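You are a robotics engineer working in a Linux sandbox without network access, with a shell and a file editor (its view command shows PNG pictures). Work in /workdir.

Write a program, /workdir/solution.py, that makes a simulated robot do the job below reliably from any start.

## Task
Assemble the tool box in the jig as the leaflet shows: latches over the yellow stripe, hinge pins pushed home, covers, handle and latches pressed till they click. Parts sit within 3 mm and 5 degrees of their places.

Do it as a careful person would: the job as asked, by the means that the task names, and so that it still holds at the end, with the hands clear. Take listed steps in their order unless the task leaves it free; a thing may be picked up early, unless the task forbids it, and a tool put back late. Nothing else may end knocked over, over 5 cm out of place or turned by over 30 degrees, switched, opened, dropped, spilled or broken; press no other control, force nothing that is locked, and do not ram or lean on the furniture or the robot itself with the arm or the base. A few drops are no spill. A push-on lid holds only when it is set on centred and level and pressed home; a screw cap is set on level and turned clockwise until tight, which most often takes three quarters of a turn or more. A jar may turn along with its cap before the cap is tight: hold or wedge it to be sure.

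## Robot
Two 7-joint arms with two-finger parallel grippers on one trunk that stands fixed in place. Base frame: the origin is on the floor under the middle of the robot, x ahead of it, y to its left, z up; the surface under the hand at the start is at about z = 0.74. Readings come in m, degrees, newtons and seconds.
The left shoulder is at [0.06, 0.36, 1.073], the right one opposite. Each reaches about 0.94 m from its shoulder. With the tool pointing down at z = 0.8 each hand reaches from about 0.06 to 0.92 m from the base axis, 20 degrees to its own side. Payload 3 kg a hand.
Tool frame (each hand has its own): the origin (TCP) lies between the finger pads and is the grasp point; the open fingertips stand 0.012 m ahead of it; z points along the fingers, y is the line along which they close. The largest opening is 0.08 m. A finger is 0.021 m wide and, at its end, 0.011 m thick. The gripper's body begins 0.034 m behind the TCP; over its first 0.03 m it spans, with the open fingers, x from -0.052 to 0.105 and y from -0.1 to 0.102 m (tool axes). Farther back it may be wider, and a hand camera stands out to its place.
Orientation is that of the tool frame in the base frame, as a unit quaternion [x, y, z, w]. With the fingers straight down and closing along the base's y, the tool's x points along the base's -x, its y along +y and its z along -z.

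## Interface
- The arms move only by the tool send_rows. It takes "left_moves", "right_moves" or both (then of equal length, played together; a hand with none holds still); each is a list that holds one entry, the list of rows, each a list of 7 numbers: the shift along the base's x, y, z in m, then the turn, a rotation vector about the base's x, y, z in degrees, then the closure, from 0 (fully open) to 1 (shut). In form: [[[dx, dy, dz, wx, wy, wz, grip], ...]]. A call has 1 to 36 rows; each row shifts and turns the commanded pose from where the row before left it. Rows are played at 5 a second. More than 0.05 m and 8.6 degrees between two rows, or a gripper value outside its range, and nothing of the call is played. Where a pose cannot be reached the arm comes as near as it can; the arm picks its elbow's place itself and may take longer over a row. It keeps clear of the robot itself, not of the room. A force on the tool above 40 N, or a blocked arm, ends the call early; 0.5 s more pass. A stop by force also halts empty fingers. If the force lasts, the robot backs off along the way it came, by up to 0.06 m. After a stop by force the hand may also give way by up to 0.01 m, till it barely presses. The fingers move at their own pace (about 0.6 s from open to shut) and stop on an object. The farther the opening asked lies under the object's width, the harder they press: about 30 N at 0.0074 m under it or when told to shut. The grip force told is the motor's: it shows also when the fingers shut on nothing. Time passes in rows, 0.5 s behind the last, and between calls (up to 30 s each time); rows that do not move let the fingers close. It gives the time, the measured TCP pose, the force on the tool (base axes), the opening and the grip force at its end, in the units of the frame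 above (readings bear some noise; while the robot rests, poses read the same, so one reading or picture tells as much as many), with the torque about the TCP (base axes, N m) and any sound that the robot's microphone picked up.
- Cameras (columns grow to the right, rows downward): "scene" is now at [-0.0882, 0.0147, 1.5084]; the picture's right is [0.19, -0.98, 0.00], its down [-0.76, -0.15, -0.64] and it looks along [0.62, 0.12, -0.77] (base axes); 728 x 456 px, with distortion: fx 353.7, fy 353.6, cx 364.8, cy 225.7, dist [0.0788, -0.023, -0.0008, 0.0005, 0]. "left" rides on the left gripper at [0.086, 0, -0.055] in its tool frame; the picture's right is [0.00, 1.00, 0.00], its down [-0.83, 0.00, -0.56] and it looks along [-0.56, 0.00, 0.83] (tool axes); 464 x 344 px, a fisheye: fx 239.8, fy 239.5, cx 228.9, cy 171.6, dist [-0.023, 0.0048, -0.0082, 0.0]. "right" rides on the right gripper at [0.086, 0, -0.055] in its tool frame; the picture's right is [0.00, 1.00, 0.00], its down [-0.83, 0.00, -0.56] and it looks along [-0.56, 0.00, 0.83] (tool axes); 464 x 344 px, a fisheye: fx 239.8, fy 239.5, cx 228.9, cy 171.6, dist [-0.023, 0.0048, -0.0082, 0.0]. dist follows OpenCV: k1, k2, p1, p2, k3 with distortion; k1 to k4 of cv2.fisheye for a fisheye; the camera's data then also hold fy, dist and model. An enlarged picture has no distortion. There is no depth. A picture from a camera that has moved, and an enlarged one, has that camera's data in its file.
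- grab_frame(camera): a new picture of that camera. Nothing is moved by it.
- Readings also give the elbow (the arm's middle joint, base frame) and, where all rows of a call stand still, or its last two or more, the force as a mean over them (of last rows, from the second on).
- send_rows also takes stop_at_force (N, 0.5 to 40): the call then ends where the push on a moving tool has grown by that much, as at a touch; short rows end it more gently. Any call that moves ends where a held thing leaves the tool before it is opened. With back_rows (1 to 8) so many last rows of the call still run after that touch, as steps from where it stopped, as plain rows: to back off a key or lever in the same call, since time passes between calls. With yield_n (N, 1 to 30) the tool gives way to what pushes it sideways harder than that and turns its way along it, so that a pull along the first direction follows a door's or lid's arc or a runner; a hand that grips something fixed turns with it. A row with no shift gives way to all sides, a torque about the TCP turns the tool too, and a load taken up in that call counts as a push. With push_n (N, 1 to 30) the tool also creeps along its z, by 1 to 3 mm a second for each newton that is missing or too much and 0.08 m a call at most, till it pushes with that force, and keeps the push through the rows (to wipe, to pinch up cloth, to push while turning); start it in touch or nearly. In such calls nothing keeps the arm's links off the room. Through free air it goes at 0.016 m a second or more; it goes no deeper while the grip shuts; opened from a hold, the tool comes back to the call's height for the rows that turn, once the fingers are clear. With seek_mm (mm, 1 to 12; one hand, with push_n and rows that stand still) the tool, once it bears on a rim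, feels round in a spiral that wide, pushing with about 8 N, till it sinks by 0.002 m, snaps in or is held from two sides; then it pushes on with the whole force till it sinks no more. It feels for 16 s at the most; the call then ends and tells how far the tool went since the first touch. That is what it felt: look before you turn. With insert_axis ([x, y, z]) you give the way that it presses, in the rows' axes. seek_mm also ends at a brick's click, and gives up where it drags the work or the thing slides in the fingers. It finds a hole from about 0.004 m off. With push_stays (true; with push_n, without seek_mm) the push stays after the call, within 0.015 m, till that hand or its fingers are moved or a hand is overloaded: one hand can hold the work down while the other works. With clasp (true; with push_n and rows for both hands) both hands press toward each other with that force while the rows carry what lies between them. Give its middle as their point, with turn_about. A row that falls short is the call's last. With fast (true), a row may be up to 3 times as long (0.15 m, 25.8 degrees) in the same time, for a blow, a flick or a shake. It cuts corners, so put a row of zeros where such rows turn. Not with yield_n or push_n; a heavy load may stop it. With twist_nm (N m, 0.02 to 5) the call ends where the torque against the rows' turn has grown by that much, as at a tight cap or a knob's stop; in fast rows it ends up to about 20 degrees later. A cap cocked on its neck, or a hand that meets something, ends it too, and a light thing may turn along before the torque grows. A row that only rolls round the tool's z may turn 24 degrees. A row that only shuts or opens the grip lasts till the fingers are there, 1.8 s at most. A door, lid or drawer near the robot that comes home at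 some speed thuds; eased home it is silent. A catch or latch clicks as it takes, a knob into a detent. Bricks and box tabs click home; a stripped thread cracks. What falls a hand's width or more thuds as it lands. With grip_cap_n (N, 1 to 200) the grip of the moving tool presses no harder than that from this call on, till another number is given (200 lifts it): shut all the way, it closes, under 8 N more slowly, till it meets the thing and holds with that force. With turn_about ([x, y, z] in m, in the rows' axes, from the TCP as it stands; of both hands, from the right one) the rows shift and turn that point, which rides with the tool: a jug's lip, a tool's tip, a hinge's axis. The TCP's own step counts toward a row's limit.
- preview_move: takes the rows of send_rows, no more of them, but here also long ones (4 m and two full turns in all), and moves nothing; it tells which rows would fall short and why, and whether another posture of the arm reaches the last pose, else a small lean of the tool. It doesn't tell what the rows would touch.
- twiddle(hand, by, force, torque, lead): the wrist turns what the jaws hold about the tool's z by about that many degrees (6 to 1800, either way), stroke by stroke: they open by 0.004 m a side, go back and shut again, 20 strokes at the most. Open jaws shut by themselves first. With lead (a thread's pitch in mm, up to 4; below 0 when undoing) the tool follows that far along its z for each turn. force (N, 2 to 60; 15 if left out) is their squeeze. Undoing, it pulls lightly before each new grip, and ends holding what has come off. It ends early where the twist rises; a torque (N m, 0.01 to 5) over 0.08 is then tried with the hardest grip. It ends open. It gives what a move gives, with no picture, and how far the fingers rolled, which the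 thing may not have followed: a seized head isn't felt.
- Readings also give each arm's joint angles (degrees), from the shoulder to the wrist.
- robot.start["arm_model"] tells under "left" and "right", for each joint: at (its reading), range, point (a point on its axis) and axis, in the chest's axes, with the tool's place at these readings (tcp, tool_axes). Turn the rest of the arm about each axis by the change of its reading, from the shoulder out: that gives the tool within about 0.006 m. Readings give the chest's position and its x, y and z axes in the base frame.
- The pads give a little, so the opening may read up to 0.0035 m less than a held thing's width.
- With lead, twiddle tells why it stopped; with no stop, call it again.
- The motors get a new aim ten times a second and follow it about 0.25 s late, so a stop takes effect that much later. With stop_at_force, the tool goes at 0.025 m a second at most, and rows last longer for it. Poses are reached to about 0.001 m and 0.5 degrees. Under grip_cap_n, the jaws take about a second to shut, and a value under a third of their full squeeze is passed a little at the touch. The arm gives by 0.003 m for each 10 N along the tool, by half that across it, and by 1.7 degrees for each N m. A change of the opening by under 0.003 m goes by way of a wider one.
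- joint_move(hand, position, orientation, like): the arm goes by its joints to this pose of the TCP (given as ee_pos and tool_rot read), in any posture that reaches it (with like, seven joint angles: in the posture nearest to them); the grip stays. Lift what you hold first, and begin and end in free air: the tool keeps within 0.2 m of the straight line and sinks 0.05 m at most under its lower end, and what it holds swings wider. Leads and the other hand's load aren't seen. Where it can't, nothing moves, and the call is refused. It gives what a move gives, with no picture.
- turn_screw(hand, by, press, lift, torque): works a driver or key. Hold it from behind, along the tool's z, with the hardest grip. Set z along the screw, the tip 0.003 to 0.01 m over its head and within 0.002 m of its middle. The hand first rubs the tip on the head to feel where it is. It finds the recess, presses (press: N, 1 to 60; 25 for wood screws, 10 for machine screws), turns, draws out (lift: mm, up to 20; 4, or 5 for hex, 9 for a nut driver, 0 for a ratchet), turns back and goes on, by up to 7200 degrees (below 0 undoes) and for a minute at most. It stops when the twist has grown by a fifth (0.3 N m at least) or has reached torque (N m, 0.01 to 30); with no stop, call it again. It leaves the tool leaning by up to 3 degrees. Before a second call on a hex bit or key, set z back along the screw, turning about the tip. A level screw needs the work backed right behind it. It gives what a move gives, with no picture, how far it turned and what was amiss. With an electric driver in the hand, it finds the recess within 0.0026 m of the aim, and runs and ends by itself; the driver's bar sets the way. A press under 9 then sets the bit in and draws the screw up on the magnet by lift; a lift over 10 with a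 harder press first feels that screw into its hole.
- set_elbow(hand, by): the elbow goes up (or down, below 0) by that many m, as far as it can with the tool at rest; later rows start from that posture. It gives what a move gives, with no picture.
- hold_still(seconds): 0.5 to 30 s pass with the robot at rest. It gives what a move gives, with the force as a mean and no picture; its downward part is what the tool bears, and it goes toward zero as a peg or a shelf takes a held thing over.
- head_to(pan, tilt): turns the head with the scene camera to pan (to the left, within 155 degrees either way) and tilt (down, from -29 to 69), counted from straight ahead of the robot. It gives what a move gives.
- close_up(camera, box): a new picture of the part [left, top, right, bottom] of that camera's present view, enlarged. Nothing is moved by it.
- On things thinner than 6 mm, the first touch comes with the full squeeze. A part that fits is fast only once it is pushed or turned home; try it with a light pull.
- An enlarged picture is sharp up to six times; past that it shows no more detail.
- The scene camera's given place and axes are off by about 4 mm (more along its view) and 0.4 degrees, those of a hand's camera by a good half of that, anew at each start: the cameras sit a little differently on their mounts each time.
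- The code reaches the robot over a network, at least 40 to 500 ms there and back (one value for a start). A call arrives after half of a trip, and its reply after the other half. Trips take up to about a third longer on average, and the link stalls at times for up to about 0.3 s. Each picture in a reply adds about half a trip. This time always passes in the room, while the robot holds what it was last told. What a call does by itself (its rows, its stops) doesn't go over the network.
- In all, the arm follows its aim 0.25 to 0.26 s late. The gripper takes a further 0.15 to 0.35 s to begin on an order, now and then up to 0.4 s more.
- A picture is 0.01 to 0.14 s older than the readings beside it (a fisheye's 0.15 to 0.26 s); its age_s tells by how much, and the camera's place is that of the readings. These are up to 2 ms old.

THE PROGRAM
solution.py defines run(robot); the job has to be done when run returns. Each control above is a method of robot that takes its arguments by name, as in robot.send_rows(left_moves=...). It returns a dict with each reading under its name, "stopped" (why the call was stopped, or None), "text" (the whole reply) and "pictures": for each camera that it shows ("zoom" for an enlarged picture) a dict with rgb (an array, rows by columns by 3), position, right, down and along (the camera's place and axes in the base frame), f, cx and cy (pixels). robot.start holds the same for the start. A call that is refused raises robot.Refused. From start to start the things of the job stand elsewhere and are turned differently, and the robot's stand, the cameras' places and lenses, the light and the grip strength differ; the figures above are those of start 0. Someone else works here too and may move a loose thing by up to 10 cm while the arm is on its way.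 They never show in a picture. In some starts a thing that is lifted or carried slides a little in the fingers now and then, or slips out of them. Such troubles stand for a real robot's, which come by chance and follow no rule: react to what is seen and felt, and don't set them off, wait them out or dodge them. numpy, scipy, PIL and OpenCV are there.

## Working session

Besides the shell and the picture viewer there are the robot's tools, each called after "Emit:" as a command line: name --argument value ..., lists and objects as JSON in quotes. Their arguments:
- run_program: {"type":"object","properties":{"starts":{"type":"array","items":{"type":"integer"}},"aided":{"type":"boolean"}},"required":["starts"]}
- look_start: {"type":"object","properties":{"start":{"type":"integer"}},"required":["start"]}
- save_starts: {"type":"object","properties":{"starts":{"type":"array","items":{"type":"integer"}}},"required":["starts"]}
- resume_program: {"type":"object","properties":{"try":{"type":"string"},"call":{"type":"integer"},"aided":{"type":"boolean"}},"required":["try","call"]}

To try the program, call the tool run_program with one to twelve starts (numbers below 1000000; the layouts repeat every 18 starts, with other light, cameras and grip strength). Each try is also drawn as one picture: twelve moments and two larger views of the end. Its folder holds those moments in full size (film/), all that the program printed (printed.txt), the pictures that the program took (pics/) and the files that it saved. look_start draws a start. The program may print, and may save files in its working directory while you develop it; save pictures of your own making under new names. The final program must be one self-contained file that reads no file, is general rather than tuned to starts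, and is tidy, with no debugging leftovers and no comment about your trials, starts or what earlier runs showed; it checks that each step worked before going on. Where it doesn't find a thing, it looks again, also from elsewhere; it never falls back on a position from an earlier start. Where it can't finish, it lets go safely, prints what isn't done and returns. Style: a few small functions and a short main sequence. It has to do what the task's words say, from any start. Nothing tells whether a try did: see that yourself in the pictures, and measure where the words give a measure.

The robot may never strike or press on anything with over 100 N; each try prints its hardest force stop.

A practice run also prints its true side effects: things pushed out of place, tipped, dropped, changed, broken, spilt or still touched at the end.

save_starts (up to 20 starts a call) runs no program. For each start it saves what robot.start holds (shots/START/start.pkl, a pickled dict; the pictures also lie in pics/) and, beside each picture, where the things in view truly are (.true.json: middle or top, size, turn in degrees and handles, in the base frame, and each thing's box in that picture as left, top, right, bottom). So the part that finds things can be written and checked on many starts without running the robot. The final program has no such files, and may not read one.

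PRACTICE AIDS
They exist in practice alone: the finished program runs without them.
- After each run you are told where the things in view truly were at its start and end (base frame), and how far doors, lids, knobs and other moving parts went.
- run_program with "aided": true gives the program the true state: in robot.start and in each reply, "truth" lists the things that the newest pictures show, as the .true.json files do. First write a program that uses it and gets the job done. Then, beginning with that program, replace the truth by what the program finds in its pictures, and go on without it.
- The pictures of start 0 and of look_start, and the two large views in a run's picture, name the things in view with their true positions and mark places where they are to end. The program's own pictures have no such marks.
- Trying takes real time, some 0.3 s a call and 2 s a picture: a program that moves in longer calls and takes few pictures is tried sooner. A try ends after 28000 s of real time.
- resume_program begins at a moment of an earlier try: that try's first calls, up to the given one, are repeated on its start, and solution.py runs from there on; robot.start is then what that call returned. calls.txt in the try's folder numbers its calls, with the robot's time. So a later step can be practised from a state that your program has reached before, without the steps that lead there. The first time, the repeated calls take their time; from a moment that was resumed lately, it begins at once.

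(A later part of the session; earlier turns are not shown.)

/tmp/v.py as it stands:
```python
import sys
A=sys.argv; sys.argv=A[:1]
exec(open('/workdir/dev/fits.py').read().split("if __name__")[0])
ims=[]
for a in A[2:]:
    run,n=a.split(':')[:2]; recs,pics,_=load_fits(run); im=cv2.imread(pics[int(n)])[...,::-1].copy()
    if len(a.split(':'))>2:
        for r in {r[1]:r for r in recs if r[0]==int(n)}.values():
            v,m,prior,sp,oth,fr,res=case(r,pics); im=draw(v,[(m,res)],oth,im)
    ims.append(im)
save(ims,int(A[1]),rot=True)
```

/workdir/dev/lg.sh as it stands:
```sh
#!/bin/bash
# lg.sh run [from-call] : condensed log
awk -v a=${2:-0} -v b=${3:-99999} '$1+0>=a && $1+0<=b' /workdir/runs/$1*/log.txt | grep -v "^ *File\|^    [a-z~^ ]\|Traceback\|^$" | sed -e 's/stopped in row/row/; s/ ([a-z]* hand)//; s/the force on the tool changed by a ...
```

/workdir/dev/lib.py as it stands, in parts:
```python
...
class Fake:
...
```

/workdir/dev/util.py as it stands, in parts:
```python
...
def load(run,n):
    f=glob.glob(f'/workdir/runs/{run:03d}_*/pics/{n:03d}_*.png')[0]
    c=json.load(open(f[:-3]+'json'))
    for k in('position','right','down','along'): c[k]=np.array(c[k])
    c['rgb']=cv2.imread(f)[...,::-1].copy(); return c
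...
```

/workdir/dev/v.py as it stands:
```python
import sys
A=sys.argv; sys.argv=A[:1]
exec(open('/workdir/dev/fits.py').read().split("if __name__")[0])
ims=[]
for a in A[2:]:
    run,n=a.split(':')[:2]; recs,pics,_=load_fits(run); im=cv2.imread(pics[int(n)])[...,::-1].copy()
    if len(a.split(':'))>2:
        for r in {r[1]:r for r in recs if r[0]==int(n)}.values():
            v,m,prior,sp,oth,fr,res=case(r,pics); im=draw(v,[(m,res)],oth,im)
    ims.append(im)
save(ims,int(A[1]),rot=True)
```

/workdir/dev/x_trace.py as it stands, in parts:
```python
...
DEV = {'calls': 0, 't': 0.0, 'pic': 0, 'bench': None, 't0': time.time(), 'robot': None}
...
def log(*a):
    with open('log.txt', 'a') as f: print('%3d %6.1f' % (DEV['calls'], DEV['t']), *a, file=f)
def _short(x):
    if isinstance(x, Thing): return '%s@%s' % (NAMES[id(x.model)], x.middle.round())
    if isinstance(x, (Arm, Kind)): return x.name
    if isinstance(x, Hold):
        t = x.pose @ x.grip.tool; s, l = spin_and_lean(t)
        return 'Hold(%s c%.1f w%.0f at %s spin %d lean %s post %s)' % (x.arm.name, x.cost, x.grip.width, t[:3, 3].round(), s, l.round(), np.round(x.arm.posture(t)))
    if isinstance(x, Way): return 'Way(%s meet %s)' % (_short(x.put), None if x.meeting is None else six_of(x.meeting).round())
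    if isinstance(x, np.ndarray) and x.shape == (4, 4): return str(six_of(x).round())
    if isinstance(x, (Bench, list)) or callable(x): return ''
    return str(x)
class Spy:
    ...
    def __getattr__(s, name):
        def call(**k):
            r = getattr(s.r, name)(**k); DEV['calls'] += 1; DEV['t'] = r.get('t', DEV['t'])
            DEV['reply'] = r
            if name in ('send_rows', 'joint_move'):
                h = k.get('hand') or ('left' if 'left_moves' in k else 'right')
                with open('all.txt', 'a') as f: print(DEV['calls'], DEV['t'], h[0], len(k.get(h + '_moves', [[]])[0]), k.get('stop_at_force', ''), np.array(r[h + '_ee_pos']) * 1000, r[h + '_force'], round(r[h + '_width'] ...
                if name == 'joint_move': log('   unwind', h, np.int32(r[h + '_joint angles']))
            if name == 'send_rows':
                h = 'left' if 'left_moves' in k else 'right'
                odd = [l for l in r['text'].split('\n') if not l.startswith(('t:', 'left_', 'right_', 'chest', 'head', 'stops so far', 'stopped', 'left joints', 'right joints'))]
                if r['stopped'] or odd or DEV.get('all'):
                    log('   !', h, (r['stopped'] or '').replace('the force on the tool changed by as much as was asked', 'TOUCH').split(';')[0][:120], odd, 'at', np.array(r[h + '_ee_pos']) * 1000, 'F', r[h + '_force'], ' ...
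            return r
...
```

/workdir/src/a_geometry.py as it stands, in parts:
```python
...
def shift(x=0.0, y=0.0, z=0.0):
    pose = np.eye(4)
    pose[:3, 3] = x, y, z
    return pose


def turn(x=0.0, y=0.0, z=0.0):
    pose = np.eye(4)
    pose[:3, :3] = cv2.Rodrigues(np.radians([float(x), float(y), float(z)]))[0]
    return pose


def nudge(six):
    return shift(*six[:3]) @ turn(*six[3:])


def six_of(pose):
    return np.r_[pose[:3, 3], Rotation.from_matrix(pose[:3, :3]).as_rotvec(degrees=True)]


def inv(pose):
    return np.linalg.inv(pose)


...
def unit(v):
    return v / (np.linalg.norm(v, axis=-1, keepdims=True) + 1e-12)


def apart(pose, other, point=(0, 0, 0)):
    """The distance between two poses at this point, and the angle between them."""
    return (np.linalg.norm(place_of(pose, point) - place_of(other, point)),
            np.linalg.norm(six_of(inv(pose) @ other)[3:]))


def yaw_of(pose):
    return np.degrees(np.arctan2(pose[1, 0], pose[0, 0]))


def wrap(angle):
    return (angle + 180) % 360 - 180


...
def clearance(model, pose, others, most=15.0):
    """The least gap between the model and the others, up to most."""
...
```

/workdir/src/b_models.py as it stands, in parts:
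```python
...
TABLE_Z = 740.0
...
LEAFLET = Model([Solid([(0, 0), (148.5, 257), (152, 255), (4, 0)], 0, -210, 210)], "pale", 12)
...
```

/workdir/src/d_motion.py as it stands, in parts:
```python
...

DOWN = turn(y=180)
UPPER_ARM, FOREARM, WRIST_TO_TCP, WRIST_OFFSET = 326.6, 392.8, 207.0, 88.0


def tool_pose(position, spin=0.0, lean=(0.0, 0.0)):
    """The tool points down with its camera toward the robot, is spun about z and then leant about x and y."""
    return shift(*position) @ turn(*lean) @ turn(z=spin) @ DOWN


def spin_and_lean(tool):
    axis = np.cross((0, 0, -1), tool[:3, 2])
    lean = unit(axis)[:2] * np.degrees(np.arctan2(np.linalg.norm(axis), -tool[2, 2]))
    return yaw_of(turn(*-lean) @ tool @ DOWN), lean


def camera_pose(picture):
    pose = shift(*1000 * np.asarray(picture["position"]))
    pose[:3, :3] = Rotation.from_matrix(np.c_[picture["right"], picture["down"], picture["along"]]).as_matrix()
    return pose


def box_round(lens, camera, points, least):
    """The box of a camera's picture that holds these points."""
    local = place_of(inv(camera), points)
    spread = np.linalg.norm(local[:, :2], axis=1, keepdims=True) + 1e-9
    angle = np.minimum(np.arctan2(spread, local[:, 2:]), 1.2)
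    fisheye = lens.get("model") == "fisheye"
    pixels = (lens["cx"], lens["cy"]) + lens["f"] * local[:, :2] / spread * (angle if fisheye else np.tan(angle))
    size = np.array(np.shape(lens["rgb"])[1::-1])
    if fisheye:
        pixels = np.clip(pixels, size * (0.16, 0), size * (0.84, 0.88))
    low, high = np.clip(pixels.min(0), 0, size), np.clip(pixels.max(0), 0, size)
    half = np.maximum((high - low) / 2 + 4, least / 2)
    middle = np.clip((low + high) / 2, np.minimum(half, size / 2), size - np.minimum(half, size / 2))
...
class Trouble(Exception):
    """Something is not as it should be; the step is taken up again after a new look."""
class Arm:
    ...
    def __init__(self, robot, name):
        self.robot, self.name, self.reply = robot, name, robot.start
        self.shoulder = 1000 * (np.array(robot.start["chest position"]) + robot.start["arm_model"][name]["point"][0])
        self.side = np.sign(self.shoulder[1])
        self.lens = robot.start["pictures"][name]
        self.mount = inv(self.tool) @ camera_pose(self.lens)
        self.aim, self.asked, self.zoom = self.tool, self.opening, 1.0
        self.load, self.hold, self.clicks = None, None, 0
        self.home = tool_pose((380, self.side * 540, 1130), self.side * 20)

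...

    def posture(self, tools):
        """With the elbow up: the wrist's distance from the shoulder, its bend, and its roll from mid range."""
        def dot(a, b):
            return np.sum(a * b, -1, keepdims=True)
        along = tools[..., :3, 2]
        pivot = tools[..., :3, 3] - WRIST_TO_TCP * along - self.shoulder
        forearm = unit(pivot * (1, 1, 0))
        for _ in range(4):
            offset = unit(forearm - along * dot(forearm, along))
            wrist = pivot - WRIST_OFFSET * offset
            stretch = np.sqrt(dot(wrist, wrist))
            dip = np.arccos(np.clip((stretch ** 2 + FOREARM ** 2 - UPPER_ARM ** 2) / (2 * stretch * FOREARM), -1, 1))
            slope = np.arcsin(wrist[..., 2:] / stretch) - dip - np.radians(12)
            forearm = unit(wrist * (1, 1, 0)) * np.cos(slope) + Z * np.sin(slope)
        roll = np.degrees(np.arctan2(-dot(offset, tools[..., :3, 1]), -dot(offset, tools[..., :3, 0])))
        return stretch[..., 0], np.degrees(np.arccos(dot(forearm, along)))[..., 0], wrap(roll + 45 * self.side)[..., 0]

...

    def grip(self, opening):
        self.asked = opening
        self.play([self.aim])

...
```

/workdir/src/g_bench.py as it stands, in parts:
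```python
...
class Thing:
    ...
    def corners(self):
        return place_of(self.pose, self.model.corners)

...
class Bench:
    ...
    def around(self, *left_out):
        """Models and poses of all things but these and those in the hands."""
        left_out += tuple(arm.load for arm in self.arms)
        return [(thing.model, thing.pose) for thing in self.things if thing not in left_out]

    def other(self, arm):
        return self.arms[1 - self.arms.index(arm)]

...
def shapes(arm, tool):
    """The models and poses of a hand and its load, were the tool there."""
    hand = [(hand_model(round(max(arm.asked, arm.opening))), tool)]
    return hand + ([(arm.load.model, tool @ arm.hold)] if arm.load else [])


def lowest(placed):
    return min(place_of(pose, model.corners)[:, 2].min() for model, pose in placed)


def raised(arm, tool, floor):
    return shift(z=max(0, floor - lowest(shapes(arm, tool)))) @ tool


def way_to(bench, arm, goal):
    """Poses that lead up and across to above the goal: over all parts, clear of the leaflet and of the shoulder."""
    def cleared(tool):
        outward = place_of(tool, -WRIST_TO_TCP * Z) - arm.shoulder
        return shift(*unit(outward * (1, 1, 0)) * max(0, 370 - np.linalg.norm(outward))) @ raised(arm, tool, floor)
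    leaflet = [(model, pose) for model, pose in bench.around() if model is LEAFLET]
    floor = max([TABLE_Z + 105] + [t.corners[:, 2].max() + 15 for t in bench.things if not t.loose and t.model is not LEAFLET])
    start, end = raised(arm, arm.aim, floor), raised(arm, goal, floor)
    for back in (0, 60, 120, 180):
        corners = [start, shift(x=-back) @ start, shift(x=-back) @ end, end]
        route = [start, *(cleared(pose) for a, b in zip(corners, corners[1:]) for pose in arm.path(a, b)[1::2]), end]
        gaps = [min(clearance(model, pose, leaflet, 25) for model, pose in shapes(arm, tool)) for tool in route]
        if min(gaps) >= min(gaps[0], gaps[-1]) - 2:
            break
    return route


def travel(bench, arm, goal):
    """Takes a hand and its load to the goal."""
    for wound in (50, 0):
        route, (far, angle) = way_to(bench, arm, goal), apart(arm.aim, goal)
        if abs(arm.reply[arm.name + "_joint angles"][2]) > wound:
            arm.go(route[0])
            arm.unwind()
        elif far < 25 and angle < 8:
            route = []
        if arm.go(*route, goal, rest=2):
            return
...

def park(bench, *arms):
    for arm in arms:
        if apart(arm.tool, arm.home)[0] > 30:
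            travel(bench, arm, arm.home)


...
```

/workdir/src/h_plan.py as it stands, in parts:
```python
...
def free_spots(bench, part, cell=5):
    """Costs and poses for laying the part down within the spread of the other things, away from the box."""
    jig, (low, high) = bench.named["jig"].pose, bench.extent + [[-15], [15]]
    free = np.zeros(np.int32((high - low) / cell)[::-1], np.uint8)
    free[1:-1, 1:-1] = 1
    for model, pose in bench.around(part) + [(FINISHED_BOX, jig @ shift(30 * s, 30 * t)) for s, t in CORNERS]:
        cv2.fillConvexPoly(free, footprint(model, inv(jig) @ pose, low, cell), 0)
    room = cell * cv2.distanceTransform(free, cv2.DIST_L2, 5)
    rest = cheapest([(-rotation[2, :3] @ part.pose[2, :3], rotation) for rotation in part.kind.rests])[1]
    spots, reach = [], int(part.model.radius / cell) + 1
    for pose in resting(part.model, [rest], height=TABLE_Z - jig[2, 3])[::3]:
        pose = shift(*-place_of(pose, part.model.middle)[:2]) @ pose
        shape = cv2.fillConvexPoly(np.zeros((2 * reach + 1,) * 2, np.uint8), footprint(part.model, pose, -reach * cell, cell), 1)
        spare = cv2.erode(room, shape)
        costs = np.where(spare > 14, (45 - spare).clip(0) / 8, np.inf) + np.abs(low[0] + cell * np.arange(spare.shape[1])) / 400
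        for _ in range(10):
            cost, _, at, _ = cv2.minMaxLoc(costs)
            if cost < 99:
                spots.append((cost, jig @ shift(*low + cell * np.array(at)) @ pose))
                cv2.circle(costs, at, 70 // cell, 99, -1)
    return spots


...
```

```bash
cd /workdir && W=190 bash dev/lg.sh 018_start3 130 | grep -v "before verify" | head -150; python -c "import mujoco" 2>&1 | tail -1
```

```text
131 366.3 fit red pic 131 d [-0.6 0.8 0.4 0 0.2 -0.9] q 0.94 0.91 mid [612.6 300.5 769.6] yaw 81.5
131 366.3 pick red@[613 301 770] Hold(left c0.8 w2 at [617 300 797] spin -8 lean [4 24] post [567 63 44])
134 372.6 closed 1.3 of 2.5 F [-0.1 -0.2 0.3]
135 374.3 insert Hold(left c4.6 w2 at [741 -87 812] spin 179 lean [-0 -24] post [672 33 -82]) BODY@[719 -0 797] [87 31 4 0 0 0]
138 383.5 fit red pic 138 d [-0.1 0.3 0.4 0.1 -2.2 0] q 0.82 0.87 mid [744.8 -87.3 860.3] yaw -89.8
138 383.5 fit BODY pic 138 d [0.4 0.5 0 0 -0 -0.2] q 0.62 0.52 mid [719.5 -0.6 796.7] yaw -90.3
140 391.1 let go [88.4 31.1 4.6 -0.1 -0 -0.3] F [-0.7 -0.3 6.3]
144 396.5 fit red pic 144 d [-0.4 0.5 -0.2 -0.2 0.2 0.4] q 0.86 0.92 mid [746.7 -88 785.6] yaw -89.8
144 396.5 === assemble red cup [87 -31 4] real 416
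147 408.9 fit red pic 147 d [-1 0.8 0.2 0 -0 0.1] q 0.93 0.91 mid [593.7 446.1 769.4] yaw 2.2
147 408.9 pick red@[594 446 769] Hold(left c1.7 w2 at [594 449 795] spin 92 lean [-12 -0] post [470 31 105])
150 415.5 closed 1.6 of 2.5 F [-0.8 0.1 -0.1]
151 417.1 insert Hold(left c1.0 w2 at [682 -87 811] spin 179 lean [-0 -12] post [649 39 -90]) BODY@[720 -1 797] [87 -31 4 0 0 0]
155 430.1 fit red pic 155 d [0.1 0.2 0.5 -0.1 0.8 -0.3] q 0.88 0.75 mid [684.9 -87.7 860.3] yaw 89.8
155 430.1 fit BODY pic 155 d [1.1 -0.4 0 -0 -0 -0] q 0.78 0.41 mid [719.1 -1.7 796.7] yaw -90.3
157 437.7 let go [88.7 -30.2 4.1 0 -0.4 180] F [-0.4 1.1 5]
161 443.2 fit red pic 161 d [0.2 0.1 0.3 0.2 -0.5 -0.3] q 0.92 0.96 mid [684.7 -88.5 785.7] yaw 89.6
161 443.2 === assemble lid [0 0 64.3] real 457
164 458.5 fit LID pic 164 d [4 -1.4 0.3 -0.1 -0.1 -0.5] q 0.76 0.62 mid [927.7 -347.9 756.3] yaw 136.7
164 458.5 pick LID@[928 -348 756] Hold(right c8.6 w2 at [864 -372 769] spin -43 lean [-16 -17] post [677 35 -111])
167 466.7 closed 2.6 of 2.5 F [-1.3 -0.1 1]
168 468.2 insert Hold(right c5.1 w2 at [778 -32 845] spin 89 lean [24 -0] post [676 51 42]) BODY@[719 -2 797] [0 0 64 0 0 0]
171 477.3 fit LID pic 171 d [0.1 0.2 0.5 0.7 0.1 -0.2] q 0.84 0.63 mid [718.7 -0.9 862.6] yaw -90.6
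171 477.3 fit BODY pic 171 d [-0.1 -0 0 0 0 0] q 0.33 0.00 mid [719.1 -1.6 796.7] yaw -90.2
173 482.6 ! right row 6: TOUCH [] at [780 -31.6 862.2] F [-1.6, -0.4, -0.1] w 2.6
175 484.7 fit LID pic 175 d [-0 0 -0 0 -0 -0] q 0.85 0.65 mid [718 -2.3 864.4] yaw -90.1
175 484.7 fit BODY pic 175 d [-0 0.4 0 0 -0 0.2] q 0.50 0.00 mid [719.5 -1.6 796.7] yaw -90.1
177 490.4 ! right row 5: TOUCH [] at [780.5 -31 863] F [-0.3, -0.4, 0.7] w 2.6
179 492.5 fit LID pic 179 d [-0 0 -0 0 0.1 -0] q 0.84 0.65 mid [718.2 -1.3 863.7] yaw -90.0
179 492.5 fit BODY pic 179 d [-0 -0.2 0 0 0 -0] q 0.42 0.00 mid [719.3 -1.6 796.7] yaw -90.1
181 498.2 ! right row 6: TOUCH [] at [779.6 -30.9 861.5] F [-0.5, 0.0, -0.5] w 2.6
181 498.2 TROUBLE the lid does not go in
184 504.5 === assemble pin [-125 74.2 80.8] real 512
184 504.5 in_the_way 
184 504.5 set_aside HANDLE@[464 27 764]
187 519.3 fit HANDLE pic 187 d [-1.2 -0.1 0 -0 -0 0] q 0.68 0.44 mid [462.4 27.4 764.5] yaw 85.5
187 519.3 pick HANDLE@[462 27 765] Hold(left c1.0 w21 at [462 25 786] spin -94 lean [12 -1] post [470 35 7])
191 527.6 closed 21.4 of 21.2 F [-0.7 0 0.1]
192 529.3 set_down Hold(left c0.2 w21 at [660 249 786] spin 30 lean [-6 10] post [562 46 76])
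194 535.8 fit HANDLE pic 194 d [0.1 0 -0.8 -0.5 -0.4 0.3] q 0.64 0.33 mid [657.6 248.8 795.1] yaw 29.8
195 539.7 ! left row 9: TOUCH [] at [660 249.6 785.5] F [-0.2, -0.3, -0.3] w 21.4
195 539.7 let go [-248.4 -57.1 -11.2 0.1 -0.1 120.3] F [-0.2 -0.3 -0.3]
199 548.1 fit PIN pic 199 d [-1 0.3 0 0 0 -0.3] q 0.88 0.50 mid [525.6 38 765.8] yaw -0.2
199 548.1 pick PIN@[526 38 766] Hold(left c3.7 w11 at [500 37 772] spin 0 lean [10 -0] post [490 33 95])
201 555.0 ! left row 7: TOUCH [] at [500.1 36.9 773.5] F [-0.1, -0.7, -0.6] w 23.4
206 561.6 closed 9.6 of 11 F [0.5 1 7.4]
207 564.7 insert Hold(left c4.3 w11 at [789 141 839] spin -90 lean [-0 -10] post [641 40 -25]) BODY@[719 -2 797] [-125 74 81 0 0 0]
210 572.0 fit PIN pic 210 d [-0.4 0.3 -0.4 -0.6 0.2 -0.5] q 0.87 0.64 mid [789.6 160.8 831.4] yaw -89.7
210 572.0 fit BODY pic 210 d [-0.2 0 -0 -0 -0 0] q 0.60 0.12 mid [719.4 -1.5 796.7] yaw -90.1
215 580.4 ! left row 5: TOUCH [] at [788.1 174.9 838.7] F [0.5, 1.4, -1.6] w 9.6
217 582.3 fit PIN pic 217 d [0.5 -0.1 -0.1 0.1 -1.8 0.9] q 0.90 0.64 mid [788.9 160.4 833.7] yaw -91.1
217 582.3 fit BODY pic 217 d [0.3 0.2 0 0 0 -0.1] q 0.55 0.50 mid [719.6 -1.8 796.7] yaw -90.2
219 587.1 ! left row 5: TOUCH [] at [788.8 174.6 839.8] F [-0.3, 0.5, 0.9] w 9.6
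221 588.9 fit PIN pic 221 d [0 0.1 0.1 -0.1 -0.4 0.2] q 0.92 0.64 mid [789.4 159.8 833.4] yaw -90.6
221 588.9 fit BODY pic 221 d [-0.1 -0.2 -0 -0 -0 0.1] q 0.64 0.12 mid [719.4 -1.6 796.7] yaw -90.1
223 594.8 let go [-129.6 74.7 80.1 10.1 0 -0.2] F [-0.3 1.3 0.2]
225 598.0 push_home PIN@[790 116 832] [790 123 833 -0 0 -90]
233 611.0 fit PIN pic 233 d [-0.1 -1.3 -0.6 -0 -0.1 0.2] q 0.45 0.33 mid [788.5 105.3 832.3] yaw -89.9
233 611.0 === assemble pin [125 74.2 80.8] real 626
236 623.6 fit PIN pic 236 d [-1.3 0.7 0.1 0 0 -0] q 0.87 0.50 mid [525.3 82.4 765.9] yaw -0.0
236 623.6 pick PIN@[525 82 766] Hold(right c1.2 w11 at [497 84 769] spin 2 lean [-20 -12] post [574 47 -116])
239 631.1 closed 9.6 of 11 F [-0.5 -2.3 0.5]
240 634.1 insert Hold(right c3.4 w11 at [789 -147 837] spin 90 lean [12 -10] post [632 36 42]) BODY@[719 -2 797] [125 74 81 0 0 180]
243 642.0 fit PIN pic 243 d [-1.1 0.1 -0.6 -0.3 3.3 -0.2] q 0.80 0.64 mid [788.8 -162.1 832.3] yaw 89.5
243 642.0 fit BODY pic 243 d [0.1 -0.5 -0 -0 0 -0.2] q 0.50 0.38 mid [718.9 -1.7 796.7] yaw -90.3
245 647.7 let go [132.9 73.7 80.7 -0.3 -15.7 178.8] F [0.9 -0.2 -0.8]
247 651.0 push_home PIN@[789 -119 833] [788 -127 833 0 0 90]
250 656.3 unwind right [-3 46 22 86 -5 36 -76]
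257 667.2 fit PIN pic 257 d [-1 -0.7 -0.8 -0 -0.1 0.2] q 0.84 0.67 mid [789.2 -110.2 832.2] yaw 89.9
257 667.2 === assemble holder [-100.8 0 9.3] real 676
260 680.0 fit HOLDER pic 260 d [0.1 0.2 0 0 0 0.1] q 0.96 0.64 mid [483.4 -236.5 747] yaw 0.1
260 680.0 pick HOLDER@[483 -237 747] Hold(left c0.8 w22 at [483 -237 757] spin -89 lean [0 0] post [653 46 10])
263 687.8 closed 20.4 of 22 F [-0.2 0.7 0]
264 689.4 insert Hold(left c4.3 w22 at [715 99 850] spin 0 lean [-0 0] post [618 49 67]) LID@[718 -2 832] [-101 0 9 0 0 0]
267 695.9 fit HOLDER pic 267 d [-0.2 0.3 -0.4 -0 0.2 -0.2] q 0.94 0.64 mid [715.7 99.8 869.9] yaw 90.1
267 695.9 fit LID pic 267 d [-1.6 0.2 0 -0 0 -0.1] q 0.63 0.58 mid [717.8 0 832.5] yaw -90.2
269 701.2 let go [-100.4 0.8 81.3 0.2 -0.4 180] F [0.8 0.1 -0.1]
271 704.8 push_home HOLDER@[716 100 841] [716 101 826 -0 0 -90]
277 715.2 ! left row 10: TOUCH [] at [716.7 100.9 852] F [1.2, 0.4, 2.7] w 0.0
280 718.4 fit HOLDER pic 280 d [0.4 -0.9 0.3 0 -0.1 0.4] q 0.95 0.64 mid [714.8 100.4 833.3] yaw -89.8
280 718.4 === assemble holder [100.8 0 9.3] real 716
283 731.3 fit HOLDER pic 283 d [-0.7 -0 -0.2 -0.1 -0 -0.1] q 0.96 0.64 mid [622.3 -216.7 746.8] yaw 27.9
283 731.3 pick HOLDER@[622 -217 747] Hold(right c2.7 w22 at [622 -217 757] spin 117 lean [-0 -0] post [504 25 59])
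287 740.3 closed 20.7 of 22 F [-0.6 -1.3 -0.7]
288 741.9 insert Hold(right c4.3 w22 at [715 -101 850] spin 0 lean [-0 0] post [617 49 -67]) LID@[718 0 833] [101 0 9 0 0 0]
291 749.2 fit HOLDER pic 291 d [-0.3 0.3 0.1 0.1 0 0] q 0.91 0.64 mid [715.1 -100 868.9] yaw -89.7
291 749.2 fit LID pic 291 d [-0.2 -0.3 -0 -0 0 0.1] q 0.58 0.42 mid [717.5 0.3 832.5] yaw -90.0
295 757.1 let go [100.2 0.3 79.9 0 0 -0.1] F [0.4 0.6 -0.5]
297 760.3 push_home HOLDER@[715 -100 839] [715 -101 826 -0 0 -90]
302 769.6 ! right row 9: TOUCH [] at [716.2 -99.8 851.7] F [-0.8, 0.2, 3.1] w 0.1
305 772.8 fit HOLDER pic 305 d [-0.9 0.6 0.3 0.1 0 0.1] q 0.95 0.64 mid [715.7 -99.7 833] yaw -90.0
305 772.8 === assemble cover [-100.6 0 27] real 761
307 777.9 fit COVER pic 307 d [-0.3 -0.1 -0.7 -0 0.1 -0.1] q 0.92 0.91 mid [582.5 -344.9 749.8] yaw 90.6
307 777.9 pick COVER@[583 -345 750] Hold(right c0.8 w12 at [587 -345 764] spin 0 lean [-0 24] post [539 56 -46])
310 785.3 closed 11.1 of 11.6 F [-0.8 -0.4 0.6]
311 787.0 insert Hold(right c2.3 w12 at [710 101 868] spin 179 lean [-0 -24] post [651 35 80]) LID@[718 0 833] [-101 0 27 0 0 0]
314 796.4 fit COVER pic 314 d [0.4 0.2 -0.9 0.1 0 -0.2] q 0.84 0.81 mid [714.8 100.6 872.7] yaw -90.1
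314 796.4 fit LID pic 314 d [0.7 -0.7 0 0 0 0.2] q 0.50 0.75 mid [716.8 -0.4 832.5] yaw -89.9
316 801.7 ! right ['heard: snap'] at [709.4 100.7 866.4] F [-0.2, -1.1, 5.3] w 11.1
316 801.7 let go [-100.6 -0.9 90.5 0.2 -0 -0.1] F [-0.2 -1.1 5.3]
318 805.6 push_home COVER@[714 101 853] [714 100 843 -0 0 -90]
326 817.1 fit COVER pic 326 d [-0.2 -0.3 -0.6 -0 0.4 -0.2] q 0.86 0.62 mid [714 100.4 852.5] yaw -90.1
326 817.1 === assemble cover [100.6 0 27] real 820
329 830.0 fit COVER pic 329 d [-1.6 -1.1 -0.2 0 -0 -0.4] q 0.95 0.92 mid [541.6 -526.7 750.3] yaw 169.1
329 830.0 pick COVER@[542 -527 750] Hold(right c2.8 w12 at [541 -529 763] spin -100 lean [12 -2] post [450 26 -99])
332 837.5 closed 10.7 of 11.6 F [0.6 -0.2 0]
333 839.1 insert Hold(right c1.4 w12 at [712 -101 867] spin -179 lean [0 -12] post [577 32 106]) LID@[717 -0 833] [101 0 27 0 0 0]
337 852.4 fit COVER pic 337 d [0.2 0.1 0.4 0.1 0.4 -0.4] q 0.89 0.81 mid [715 -101.2 871.4] yaw 90.3
337 852.4 fit LID pic 337 d [-0.9 0.4 0 -0 -0 0.1] q 0.53 0.64 mid [717.2 0.5 832.5] yaw -89.8
339 857.4 ! right ['heard: snap'] at [712.3 -100.1 865.8] F [-1.9, -0.7, 4.0] w 11.0
339 857.4 let go [100.2 0.4 90.4 0.2 0.3 -179.6] F [-1.9 -0.7 4]
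341 861.4 push_home COVER@[715 -100 853] [715 -100 844 -0 0 -90]
346 869.9 ! right row 7: TOUCH [] at [713.3 -100.2 878] F [-1.1, -0.6, 2.3] w 0.3
349 873.1 fit COVER pic 349 d [0.1 0.3 -0.4 -0.5 0.2 0.1] q 0.92 0.80 mid [715.5 -100.2 853.1] yaw -89.7
349 873.1 === assemble handle [0 0 10.3] real 876
352 890.0 fit HANDLE pic 352 d [-1.5 -0.5 0.1 0.1 0 -0.4] q 0.65 0.22 mid [656.8 247.7 764.7] yaw 29.7
352 890.0 pick HANDLE@[657 248 765] Hold(left c0.2 w21 at [659 249 786] spin -150 lean [-6 10] post [561 46 -104])
356 898.8 closed 21.5 of 21.2 F [-0.7 0.4 -0.4]
357 900.5 insert Hold(left c0.3 w21 at [715 3 873] spin -89 lean [-12 -0] post [640 48 -27]) LID@[717 0 833] [0 0 10 0 0 0]
360 906.2 fit HANDLE pic 360 d [-0 -0.4 -0.6 0.2 -0.3 0.3] q 0.63 0.11 mid [714.4 0.4 875.4] yaw 89.7
360 906.2 fit LID pic 360 d [0.4 0.7 -0.1 0 -0 0.1] q 0.82 0.74 mid [717.9 0.1 832.5] yaw -89.7
362 911.6 ! left row 5: TOUCH [] at [716.3 2.3 883] F [-0.3, -0.4, -0.2] w 21.4
364 913.6 fit HANDLE pic 364 d [0 0.5 0 0.2 -0.5 -0.1] q 0.63 0.33 mid [716 -0.4 875.4] yaw 90.1
364 913.6 fit LID pic 364 d [0.1 0 -0 0 0 0] q 0.82 0.73 mid [717.9 -0.1 832.5] yaw -89.6
366 919.1 ! left ['heard: snap'] at [715.7 2.6 872.6] F [-2.2, 1.1, 5.9] w 21.4
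366 919.1 let go [0.5 0.7 74.9 0.3 -0.1 -179.7] F [-2.2 1.1 5.9]
368 923.3 push_home HANDLE@[716 -0 852] [716 -0 827 -0 0 -90]
376 934.9 fit HANDLE pic 376 d [0 0.7 2 -0.3 0.3 0.1] q 0.65 0.00 mid [716.2 -0.1 853.4] yaw -89.5
376 934.9 === assemble latch [-75.2 -79.7 46.7] real 944
379 949.2 fit LATCH pic 379 d [-0.6 1.5 0.2 0.1 0.1 0.2] q 0.92 0.93 mid [727.7 -245.2 747] yaw -149.8
379 949.2 pick LATCH@[728 -245 747] Hold(right c0.2 w40 at [729 -247 755] spin 120 lean [11 6] post [618 46 79])
382 958.6 closed 39.3 of 40 F [0.2 0.2 0.5]
383 960.2 hand_over right 40 Way(Hold(left c3.1 w4 at [637 72 866] spin -89 lean [12 0] post [579 53 -7]) meet [540 -60 910 30 -81 -106])
385 964.1 fit LATCH pic 385 d [-0.1 0.4 -1 0.1 -0.2 -0.1] q 0.93 0.79 mid [563.3 -79.6 907.5] yaw -130.4
387 977.6 ! left ['left hand out of reach, approached as far as the arm can: row 13 (row 13: joint 6, 7 at its end (1 is at the shoulder); short by 0.002 m and 4.0 degrees)'] at [509.5 136.9
389 983.7 unwind left [-15 -13 52 143 112 3 98]
390 986.6 ! left ['left hand out of reach, approached as far as the arm can: row 9 (row 9: joint 5, 7 at its end (1 is at the shoulder); short by 0.005 m and 2.0 degrees)'] at [491.6 20.2 99
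390 986.6 TROUBLE the left hand did not get where it was going
393 992.6 === assemble latch [75.2 -79.7 46.7] real 1007
396 1010.0 unwind left [118 -49 -79 144 -134 42 -11]
398 1018.4 fit LATCH pic 398 d [-0.4 0.1 0.3 -0 -0.1 0.1] q 0.93 0.90 mid [573.2 -133.1 747.1] yaw 89.6
398 1018.4 pick LATCH@[573 -133 747] Hold(left c1.9 w40 at [572 -133 755] spin 0 lean [-0 -12] post [608 29 104])
405 1032.0 ! left row 1: the force on the tool passed its limit at 40 N (the readings are from after the stop) [] at [573 -131.5 757.5] F [-0.8, 0.5, -0.1] w 12.2
405 1032.0 closed 12.2 of 40 F [-0.8 0.5 -0.1]
405 1032.0 TROUBLE the fingers did not close on the latch
409 1044.4 END real 1057
```

```bash
cd /workdir && cp -r src /tmp/src_ctx4 && python - <<'E'
import re
s=open('src/d_motion.py').read()
a=s.index('DOWN = turn'); b=s.index('def camera_pose')
s=s[:a]+'''DOWN = turn(y=180)
# Each joint's axis and the link that follows it, from the shoulder out.
LINKS = ((Z, shift()), (Y, shift()), (Z, shift(82.5, 0, 316)), (Y, shift(-82.5, 0, 384)), (Z, shift()), (Y, shift(-88)),
         (Z, shift(z=207)))
UPPER_ARM, FOREARM, UPPER_ARM_SKEW, FOREARM_SKEW, WRIST_OFFSET, WRIST_TO_TCP = 326.6, 392.8, 14.63, 12.13, 88.0, 207.0


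def tool_pose(position, spin=0.0, lean=(0.0, 0.0)):
    """The tool points down with its camera toward the robot, is spun about z and then leant about x and y."""
    return shift(*position) @ turn(*lean) @ turn(z=spin) @ DOWN


def dot(a, b):
    return np.sum(a * b, -1, keepdims=True)


def angle_about(axis, start, end):
    return np.degrees(np.arctan2(dot(np.cross(start, end), axis), dot(start, end)))


def corner_angle(side, other, opposite):
    return np.degrees(np.arccos(np.clip((side ** 2 + other ** 2 - opposite ** 2) / (2 * side * other), -1, 1)))


def straight(start, goal, step):
    """Poses along the straight line to the goal, no more than a step and seven degrees apart."""
    move, swivel = goal[:3, 3] - start[:3, 3], six_of(goal @ inv(start))[3:]
    count = int(max(np.linalg.norm(move) / step, np.linalg.norm(swivel) / 7)) + 1
    return [shift(*start[:3, 3] + k * move) @ turn(*k * swivel) @ shift(*-start[:3, 3]) @ start
            for k in np.arange(1, count + 1) / count]


'''+s[b:]
a=s.index('    def posture'); b=s.index('    def grip(')
s=s[:a]+'''    def forward(self, joints):
        pose = shift(*self.shoulder)
        for angle, (axis, link) in zip(joints * self.mirror, LINKS):
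            pose = pose @ turn(*angle * axis) @ link
        return pose

    def posture(self, tools):
        """The joint angles that reach these poses with the elbow right over the arm, and the wrist's place."""
        along = tools[..., :3, 2]
        pivot = tools[..., :3, 3] - WRIST_TO_TCP * along - self.shoulder
        forearm = unit(pivot * (1, 1, 0))
        for _ in range(6):
            wrist = pivot - WRIST_OFFSET * unit(forearm - along * dot(forearm, along))
            stretch, ahead = np.sqrt(dot(wrist, wrist)), unit(wrist * (1, 1, 0))
            slope = np.degrees(np.arccos(wrist[..., 2:] / stretch))
            upper = slope - corner_angle(UPPER_ARM, stretch, FOREARM) - UPPER_ARM_SKEW
            lower = slope + corner_angle(FOREARM, stretch, UPPER_ARM) + FOREARM_SKEW
            forearm = ahead * np.sin(np.radians(lower)) + Z * np.cos(np.radians(lower))
        hinge = unit(np.cross(forearm, along))
        joints = np.concatenate([angle_about(Z, X, ahead), upper, 0 * upper, lower - upper,
                                 angle_about(forearm, np.cross(Z, ahead), hinge), angle_about(hinge, forearm, along),
                                 angle_about(along, hinge, tools[..., :3, 1])], -1) * self.mirror
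        joints[..., 6] = wrap(joints[..., 6] + 45) - 45
        return joints, wrist

    def strain(self, tools):
        """A cost that grows toward the arm's limits and is endless beyond them."""
        joints, wrist = self.posture(tools)
        stretch, reach = np.linalg.norm(wrist, axis=-1), np.linalg.norm(wrist[..., :2], axis=-1)
        twist, bend, roll = np.abs(joints[..., 4]), joints[..., 5], np.abs(joints[..., 6] + 45)
        from_trunk = np.linalg.norm((wrist + self.shoulder)[..., :2], axis=-1)
        excess = np.array([(stretch - 630) / 25, (340 - reach) / 30, (45 - bend) / 12, (twist - 50) / 20,
                           (roll - 110) / 20, (300 - from_trunk) / 30])
        within = (stretch < 705) & (reach > 255) & (bend > 22) & (twist < 60 + bend / 2) & (roll < 150)
        return np.where(within, np.sum(excess.clip(0) ** 2, 0), np.inf)

    def arc(self, start, goal):
        """The poses that the tool passes when all joints turn evenly from the one pose to the other."""
        first, last = self.posture(np.array([start, goal]))[0]
        return [self.forward(joints) for joints in np.linspace(first, last, int(np.abs(last - first).max() / 6) + 3)]

    def arrived(self, reply, poses):
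        """Takes in the reply to a move through these poses; false if it was stopped or fell short."""
        self.reply, self.aim = reply, poses[-1]
        self.clicks += "heard: snap" in reply["text"]
        short = reply["stopped"] or max(apart(self.aim, self.tool)) > 12 or "out of reach" in reply["text"]
        if short:
            way, nearest = unit((poses[-1] - poses[0])[:3, 3]), min(poses, key=lambda pose: sum(apart(pose, self.tool)))
            along = shift(*way * (way @ (self.tool - nearest)[:3, 3])) @ nearest
            self.aim = along if max(apart(along, self.tool)) < 2 else self.tool
        if self.load and self.opening < 0.8:
            raise Trouble("the %s has slipped out of the fingers" % self.load.kind.name)
        return not short

    def play(self, poses, **options):
        """Sends the rows that lead through these poses."""
        poses, closure = np.array([self.aim, *poses]), float(np.clip(1 - self.asked / 80, 0, 1))
        steps = np.diff(np.round(poses[:, :3, 3], 1), axis=0) / 1000
        rows = [[*map(float, step), *map(float, six_of(after @ inv(before))[3:]), closure]
                for step, before, after in zip(steps, poses, poses[1:])]
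        return self.arrived(self.robot.send_rows(**{self.name + "_moves": [rows]}, **options), poses)

    def go(self, *goals, step=45.0, rest=0, **options):
        """Goes straight through the goals, then rests for so many rows; false if it was stopped."""
        poses = [self.aim]
        for goal in goals:
            poses += straight(poses[-1], goal, step)
        poses = poses[1:] + rest * poses[-1:]
        return all(self.play(poses[first:first + 36], **options) for first in range(0, len(poses), 36))

    def swing(self, goal):
        """Goes to the goal by the joints, which also brings the elbow back over the arm."""
        try:
            reply = self.robot.joint_move(hand=self.name, position=list(goal[:3, 3] / 1000), like=list(self.posture(goal)[0]),
                                          orientation=list(Rotation.from_matrix(goal[:3, :3]).as_quat()))
        except self.robot.Refused:
            return self.go(*self.arc(self.aim, goal)[1:-1], goal)
        return self.arrived(reply, [self.aim, goal])

    def settle(self, goal, within=1.0):
        """Goes slowly to the goal, and takes out what friction and the load leave between it and the tool."""
        for _ in range(4):
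            self.go(goal, step=5)
            error = six_of(inv(self.aim) @ self.tool)
            self.aim = self.aim @ nudge(0.35 * error)
            if np.abs(error).max() < within:
                break

'''+s[b:]
s=s.replace("""        self.side = np.sign(self.shoulder[1])
""","""        self.side = np.sign(self.shoulder[1])
        self.mirror = np.array([-self.side, 1] * 4)[:7]
""")
open('src/d_motion.py','w').write(s)

s=open('src/g_bench.py').read()
a=s.index('def way_to'); b=s.index('def park')
s=s[:a]+'''def way_to(bench, arm, goal):
    """Poses between which the arm can swing: up, across and to above the goal, over all parts and clear of the leaflet."""
    def room(tools):
        return min(min(lowest(shapes(arm, tool)) - floor + 30, *(clearance(*shape, leaflet, 25) for shape in shapes(arm, tool)))
                   for tool in tools)
    leaflet = [(model, pose) for model, pose in bench.around() if model is LEAFLET]
    floor = max([TABLE_Z + 105] + [t.corners[:, 2].max() + 20 for t in bench.things if t.kind and not t.loose])
    start, end = raised(arm, arm.aim, floor), raised(arm, goal, floor)
    arc, enough, routes = arm.arc(start, end), room([start, end]) - 3, []
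    middle = arc[len(arc) // 2]
    if apart(middle, (start + end) / 2 * (0, 0, 0, 1) + np.diag([1, 1, 1, 0]))[0] < 150 and room(arc) > enough:
        return [start, end]
    for back, up in ((0, 25), (50, 50), (100, 80), (160, 110), (220, 160)):
        via = shift(-back, 0, up) @ middle
        routes.append((min(enough, room(arm.arc(start, via) + arm.arc(via, end))), [start, via, end]))
    return max(routes, key=lambda route: route[0])[1]


def travel(bench, arm, goal):
    """Takes a hand and its load to the goal."""
    far, angle = apart(arm.aim, goal)
    start, *stops = way_to(bench, arm, goal) if far > 25 or angle > 8 else [arm.aim]
    if not ((not stops or arm.go(start)) and all(arm.swing(stop) for stop in stops) and arm.go(goal, rest=2)):
        raise Trouble("the %s hand did not get where it was going" % arm.name)


'''+s[b:]
s=s.replace("apart(middle, (start + end) / 2 * (0, 0, 0, 1) + np.diag([1, 1, 1, 0]))[0] < 150","np.linalg.norm((middle - (start + end) / 2)[:3, 3]) < 150")
open('src/g_bench.py','w').write(s)

s=open('dev/x_trace.py').read()
s=s.replace("def _short(x):",'''def spin_and_lean(tool):
    axis = np.cross((0, 0, -1), tool[:3, 2])
    lean = unit(axis)[:2] * np.degrees(np.arctan2(np.linalg.norm(axis), -tool[2, 2]))
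    return yaw_of(turn(*-lean) @ tool @ DOWN), lean
def _short(x):''').replace("np.round(x.arm.posture(t))","np.int32(x.arm.posture(t)[0])")
s=s.replace("""                if name == 'joint_move': log('   unwind', h, np.int32(r[h + '_joint angles']))
            if name == 'send_rows':
                h = 'left' if 'left_moves' in k else 'right'
""","""                if name == 'joint_move' and np.abs(np.array(k['like']) - r[h + '_joint angles']).max() > 8: log('   unlike', h, np.int32(k['like']), np.int32(r[h + '_joint angles']))
""").replace("""            r = getattr(s.r, name)(**k); DEV""","""            try: r = getattr(s.r, name)(**k)
            except s.Refused as e:
                log('   REFUSED', name, str(e)[:200], np.int32(k.get('like', []))); raise
            DEV""")
open('dev/x_trace.py','w').write(s)
E
cat > /tmp/k.py <<'E'
exec(open('/workdir/dev/lib.py').read())
b=Bench(Fake(0)); rng=np.random.default_rng(0)
for a in b.arms:
    j=np.array(a.reply[a.name+'_joint angles']); print(a.name,j,a.posture(a.tool)[0],apart(a.forward(j),a.tool), a.posture(a.home)[0])
    T=np.array([tool_pose((rng.uniform(300,950),rng.uniform(-600,600),rng.uniform(750,950)),rng.uniform(-180,180),rng.normal(size=2)*22) for _ in range(3000)])
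    ok=np.isfinite(a.strain(T)); J=a.posture(T)[0]
    e=np.array([apart(a.forward(j),t) for j,t in zip(J[ok],T[ok])]); print(ok.mean(),np.percentile(e,[50,99,100],axis=0).T, J[ok].min(0),J[ok].max(0))
E
python /tmp/k.py; sed -n 28,45p dev/x_trace.py
```

```text
left [ -1.7 -13.5   1.3 137.3   0.4  56.2  -0.7] [ -0.41 -13.47   0.   137.24  -0.    56.23  -0.41] (np.float64(0.6457288639396939), np.float64(0.050712193630535654)) [-29.37 -34.54   0.   142.95   0.    71.59  -9.37]
0.31433333333333335 [[  0.05   1.64 170.01]
 [  0.     0.     0.  ]] [ -47.75  -19.69   -0.     49.92  -82.56   22.04 -194.89] [ 77.09  72.95  -0.   165.58  82.38 119.31 104.62]
right [14.7 18.1  5.1 99.6 -1.8 62.4 20.3] [19.21 18.01  0.   99.6  -0.   62.39 19.21] (np.float64(0.48558568517369655), np.float64(0.08720161135252556)) [-29.34 -34.56  -0.   142.97   0.    71.59  -9.34]
0.32033333333333336 [[0.05 1.16 5.44]
 [0.   0.   0.  ]] [ -40.44  -22.05    0.     49.97  -81.65   22.01 -194.9 ] [ 76.59  73.99   0.   165.7   87.25 121.59 104.61]
        def call(**k):
            try: r = getattr(s.r, name)(**k)
            except s.Refused as e:
                log('   REFUSED', name, str(e)[:200], np.int32(k.get('like', []))); raise
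            DEV['calls'] += 1; DEV['t'] = r.get('t', DEV['t'])
            DEV['reply'] = r
            if name in ('send_rows', 'joint_move'):
                h = k.get('hand') or ('left' if 'left_moves' in k else 'right')
                with open('all.txt', 'a') as f: print(DEV['calls'], DEV['t'], h[0], len(k.get(h + '_moves', [[]])[0]), k.get('stop_at_force', ''), np.array(r[h + '_ee_pos']) * 1000, r[h + '_force'], round(r[h + '_width'] * 1000, 1), np.int32(r[h + '_joint angles']), 'STOP' * bool(r['stopped']), file=f)
                if name == 'joint_move' and np.abs(np.array(k['like']) - r[h + '_joint angles']).max() > 8: log('   unlike', h, np.int32(k['like']), np.int32(r[h + '_joint angles']))
                odd = [l for l in r['text'].split('\n') if not l.startswith(('t:', 'left_', 'right_', 'chest', 'head', 'stops so far', 'stopped', 'left joints', 'right joints'))]
                if r['stopped'] or odd or DEV.get('all'):
                    log('   !', h, (r['stopped'] or '').replace('the force on the tool changed by as much as was asked', 'TOUCH').split(';')[0][:120], odd, 'at', np.array(r[h + '_ee_pos']) * 1000, 'F', r[h + '_force'], 'w', round(r[h + '_width'] * 1000, 1))
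            return r
        return call
def _wrap(name):
    inner = globals()[name]
    def f(*a, **k):
```

```bash
cd /workdir && python - <<'E'
s=open('src/d_motion.py').read()
s=s.replace("for _ in range(6):\n            wrist","for _ in range(10):\n            wrist")
s=s.replace("forearm = ahead * np.sin(np.radians(lower)) + Z * np.cos(np.radians(lower))","forearm = unit(forearm / 2 + ahead * np.sin(np.radians(lower)) + Z * np.cos(np.radians(lower)))")
open('src/d_motion.py','w').write(s)
E
python /tmp/k.py; awk '$1>=397 && $1<=406' runs/018_start3/all.txt; ls runs/018_start3; python dev/v.py 2 018_start3:398:d 018_start3:385:d
```

```text
left [ -1.7 -13.5   1.3 137.3   0.4  56.2  -0.7] [ -0.41 -13.47   0.   137.24   0.    56.23  -0.41] (np.float64(0.6457288639396939), np.float64(0.050712193630535654)) [-29.37 -34.54   0.   142.95   0.    71.59  -9.37]
0.31366666666666665 [[0.05 0.06 0.06]
 [0.   0.   0.  ]] [ -47.75  -19.69   -0.     49.92  -82.57   22.18 -194.97] [ 77.09  72.94  -0.   165.64  82.39 119.31 104.62]
right [14.7 18.1  5.1 99.6 -1.8 62.4 20.3] [19.21 18.01  0.   99.6  -0.   62.39 19.21] (np.float64(0.48558568517369655), np.float64(0.08720161135252556)) [-29.34 -34.56  -0.   142.97   0.    71.6   -9.34]
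0.32066666666666666 [[0.05 0.06 0.06]
 [0.   0.   0.  ]] [ -40.45  -22.06    0.     49.98  -81.68   22.02 -194.9 ] [ 76.59  73.98   0.   165.71  87.26 121.59 104.9 ]
397 1018.4 l 28  [ 572.4 -133.6  823.9] [0.3, -0.2, 0.6] 51.9 [ 56  44 -12  95   0  33  47] 
399 1022.3 l 4  [ 572.6 -133.2  807.1] [0.1, -0.1, -0.2] 51.9 [ 56  46 -12  94   0  31  47] 
400 1025.5 l 11 7 [ 571.8 -133.3  758.6] [-0.2, 0.4, 5.1] 52.2 [ 55  51 -11  92   0  28  47] 
401 1026.7 l 1  [ 571.8 -133.3  758.5] [0.5, 0.3, 5.5] 52.2 [ 55  51 -11  92   0  28  47] 
402 1028.0 l 1  [ 572.1 -133.3  758.6] [-1.2, 2.7, 9.0] 52.3 [ 55  51 -12  92   0  28  48] 
403 1029.4 l 1  [ 572.1 -133.3  758.6] [-0.6, 0.8, 10.7] 51.9 [ 55  51 -12  92   0  28  48] 
404 1030.6 l 1  [ 572.1 -133.3  758.6] [-1.3, 0.9, 12.6] 52.1 [ 55  51 -12  92   0  28  48] 
405 1032.0 l 1  [ 573.  -131.5  757.5] [-0.8, 0.5, -0.1] 12.2 [ 55  52 -11  91   0  29  47] STOP
406 1034.1 l 6  [ 572.6 -131.9  808.3] [-0.3, 0.5, -0.5] 0.3 [ 55  45 -12  94   0  32  47] 
all.txt
calls.txt
film
film.png
fits.pkl
log.txt
pics
printed.txt
settle.txt
solution.py
states.pkl
```

View /workdir/pics/m.png

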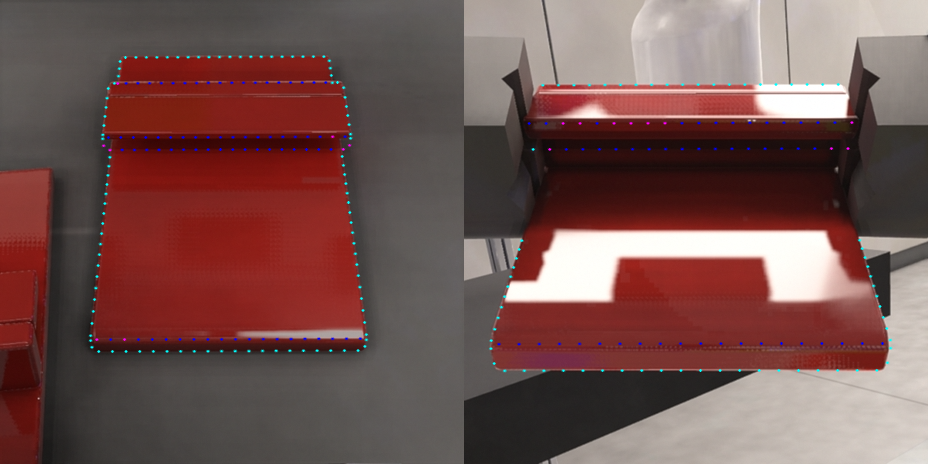

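```bash
cd /workdir && grep -h "   ! " runs/01[5-8]*/log.txt | grep -v "TOUCH\|snap\|out of reach" | cut -c1-260 | head -20; tail -5 runs/018_start3/calls.txt; cat runs/018_start3/printed.txt | cut -c1-300 | head -20
```

```text
 75  180.5    ! left stopped in row 7 (left hand): the force on the tool passed its limit at 40 N (the readings are from after the stop) [] at [403.6 -13.3 785.5] F [-0.3, 0.1, 0.0] w 22.9
116  275.3    ! right stopped in row 4 (right hand): the held thing left the tool [] at [370.3 -12.4 834.2] F [-0.7, -0.1, 1.1] w 0.0
136  359.0    ! right  ['heard: thud'] at [489.4 -89.5 921.1] F [0.2, -0.1, 0.0] w 18.3
405 1032.0    ! left stopped in row 1 (left hand): the force on the tool passed its limit at 40 N (the readings are from after the stop) [] at [ 573.  -131.5  757.5] F [-0.8, 0.5, -0.1] w 12.2
 38  128.6    ! left stopped in row 15 (left hand): the held thing left the tool [] at [646.4 174.9 895.5] F [0.5, 1.5, -0.6] w 0.0
405 1032.0 s send_rows
406 1034.1 s send_rows
407 1036.3 s send_rows
408 1042.0 s send_rows
409 1044.4 s send_rows
lid the lid does not go in
latch the left hand did not get where it was going
latch the fingers did not close on the latch
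```

```bash
cd /workdir && python dev/v.py 4 018_start3:260 018_start3:267 018_start3:280 018_start3:307 018_start3:352 018_start3:360 018_start3:199 018_start3:233
```

```text
(no output)
```

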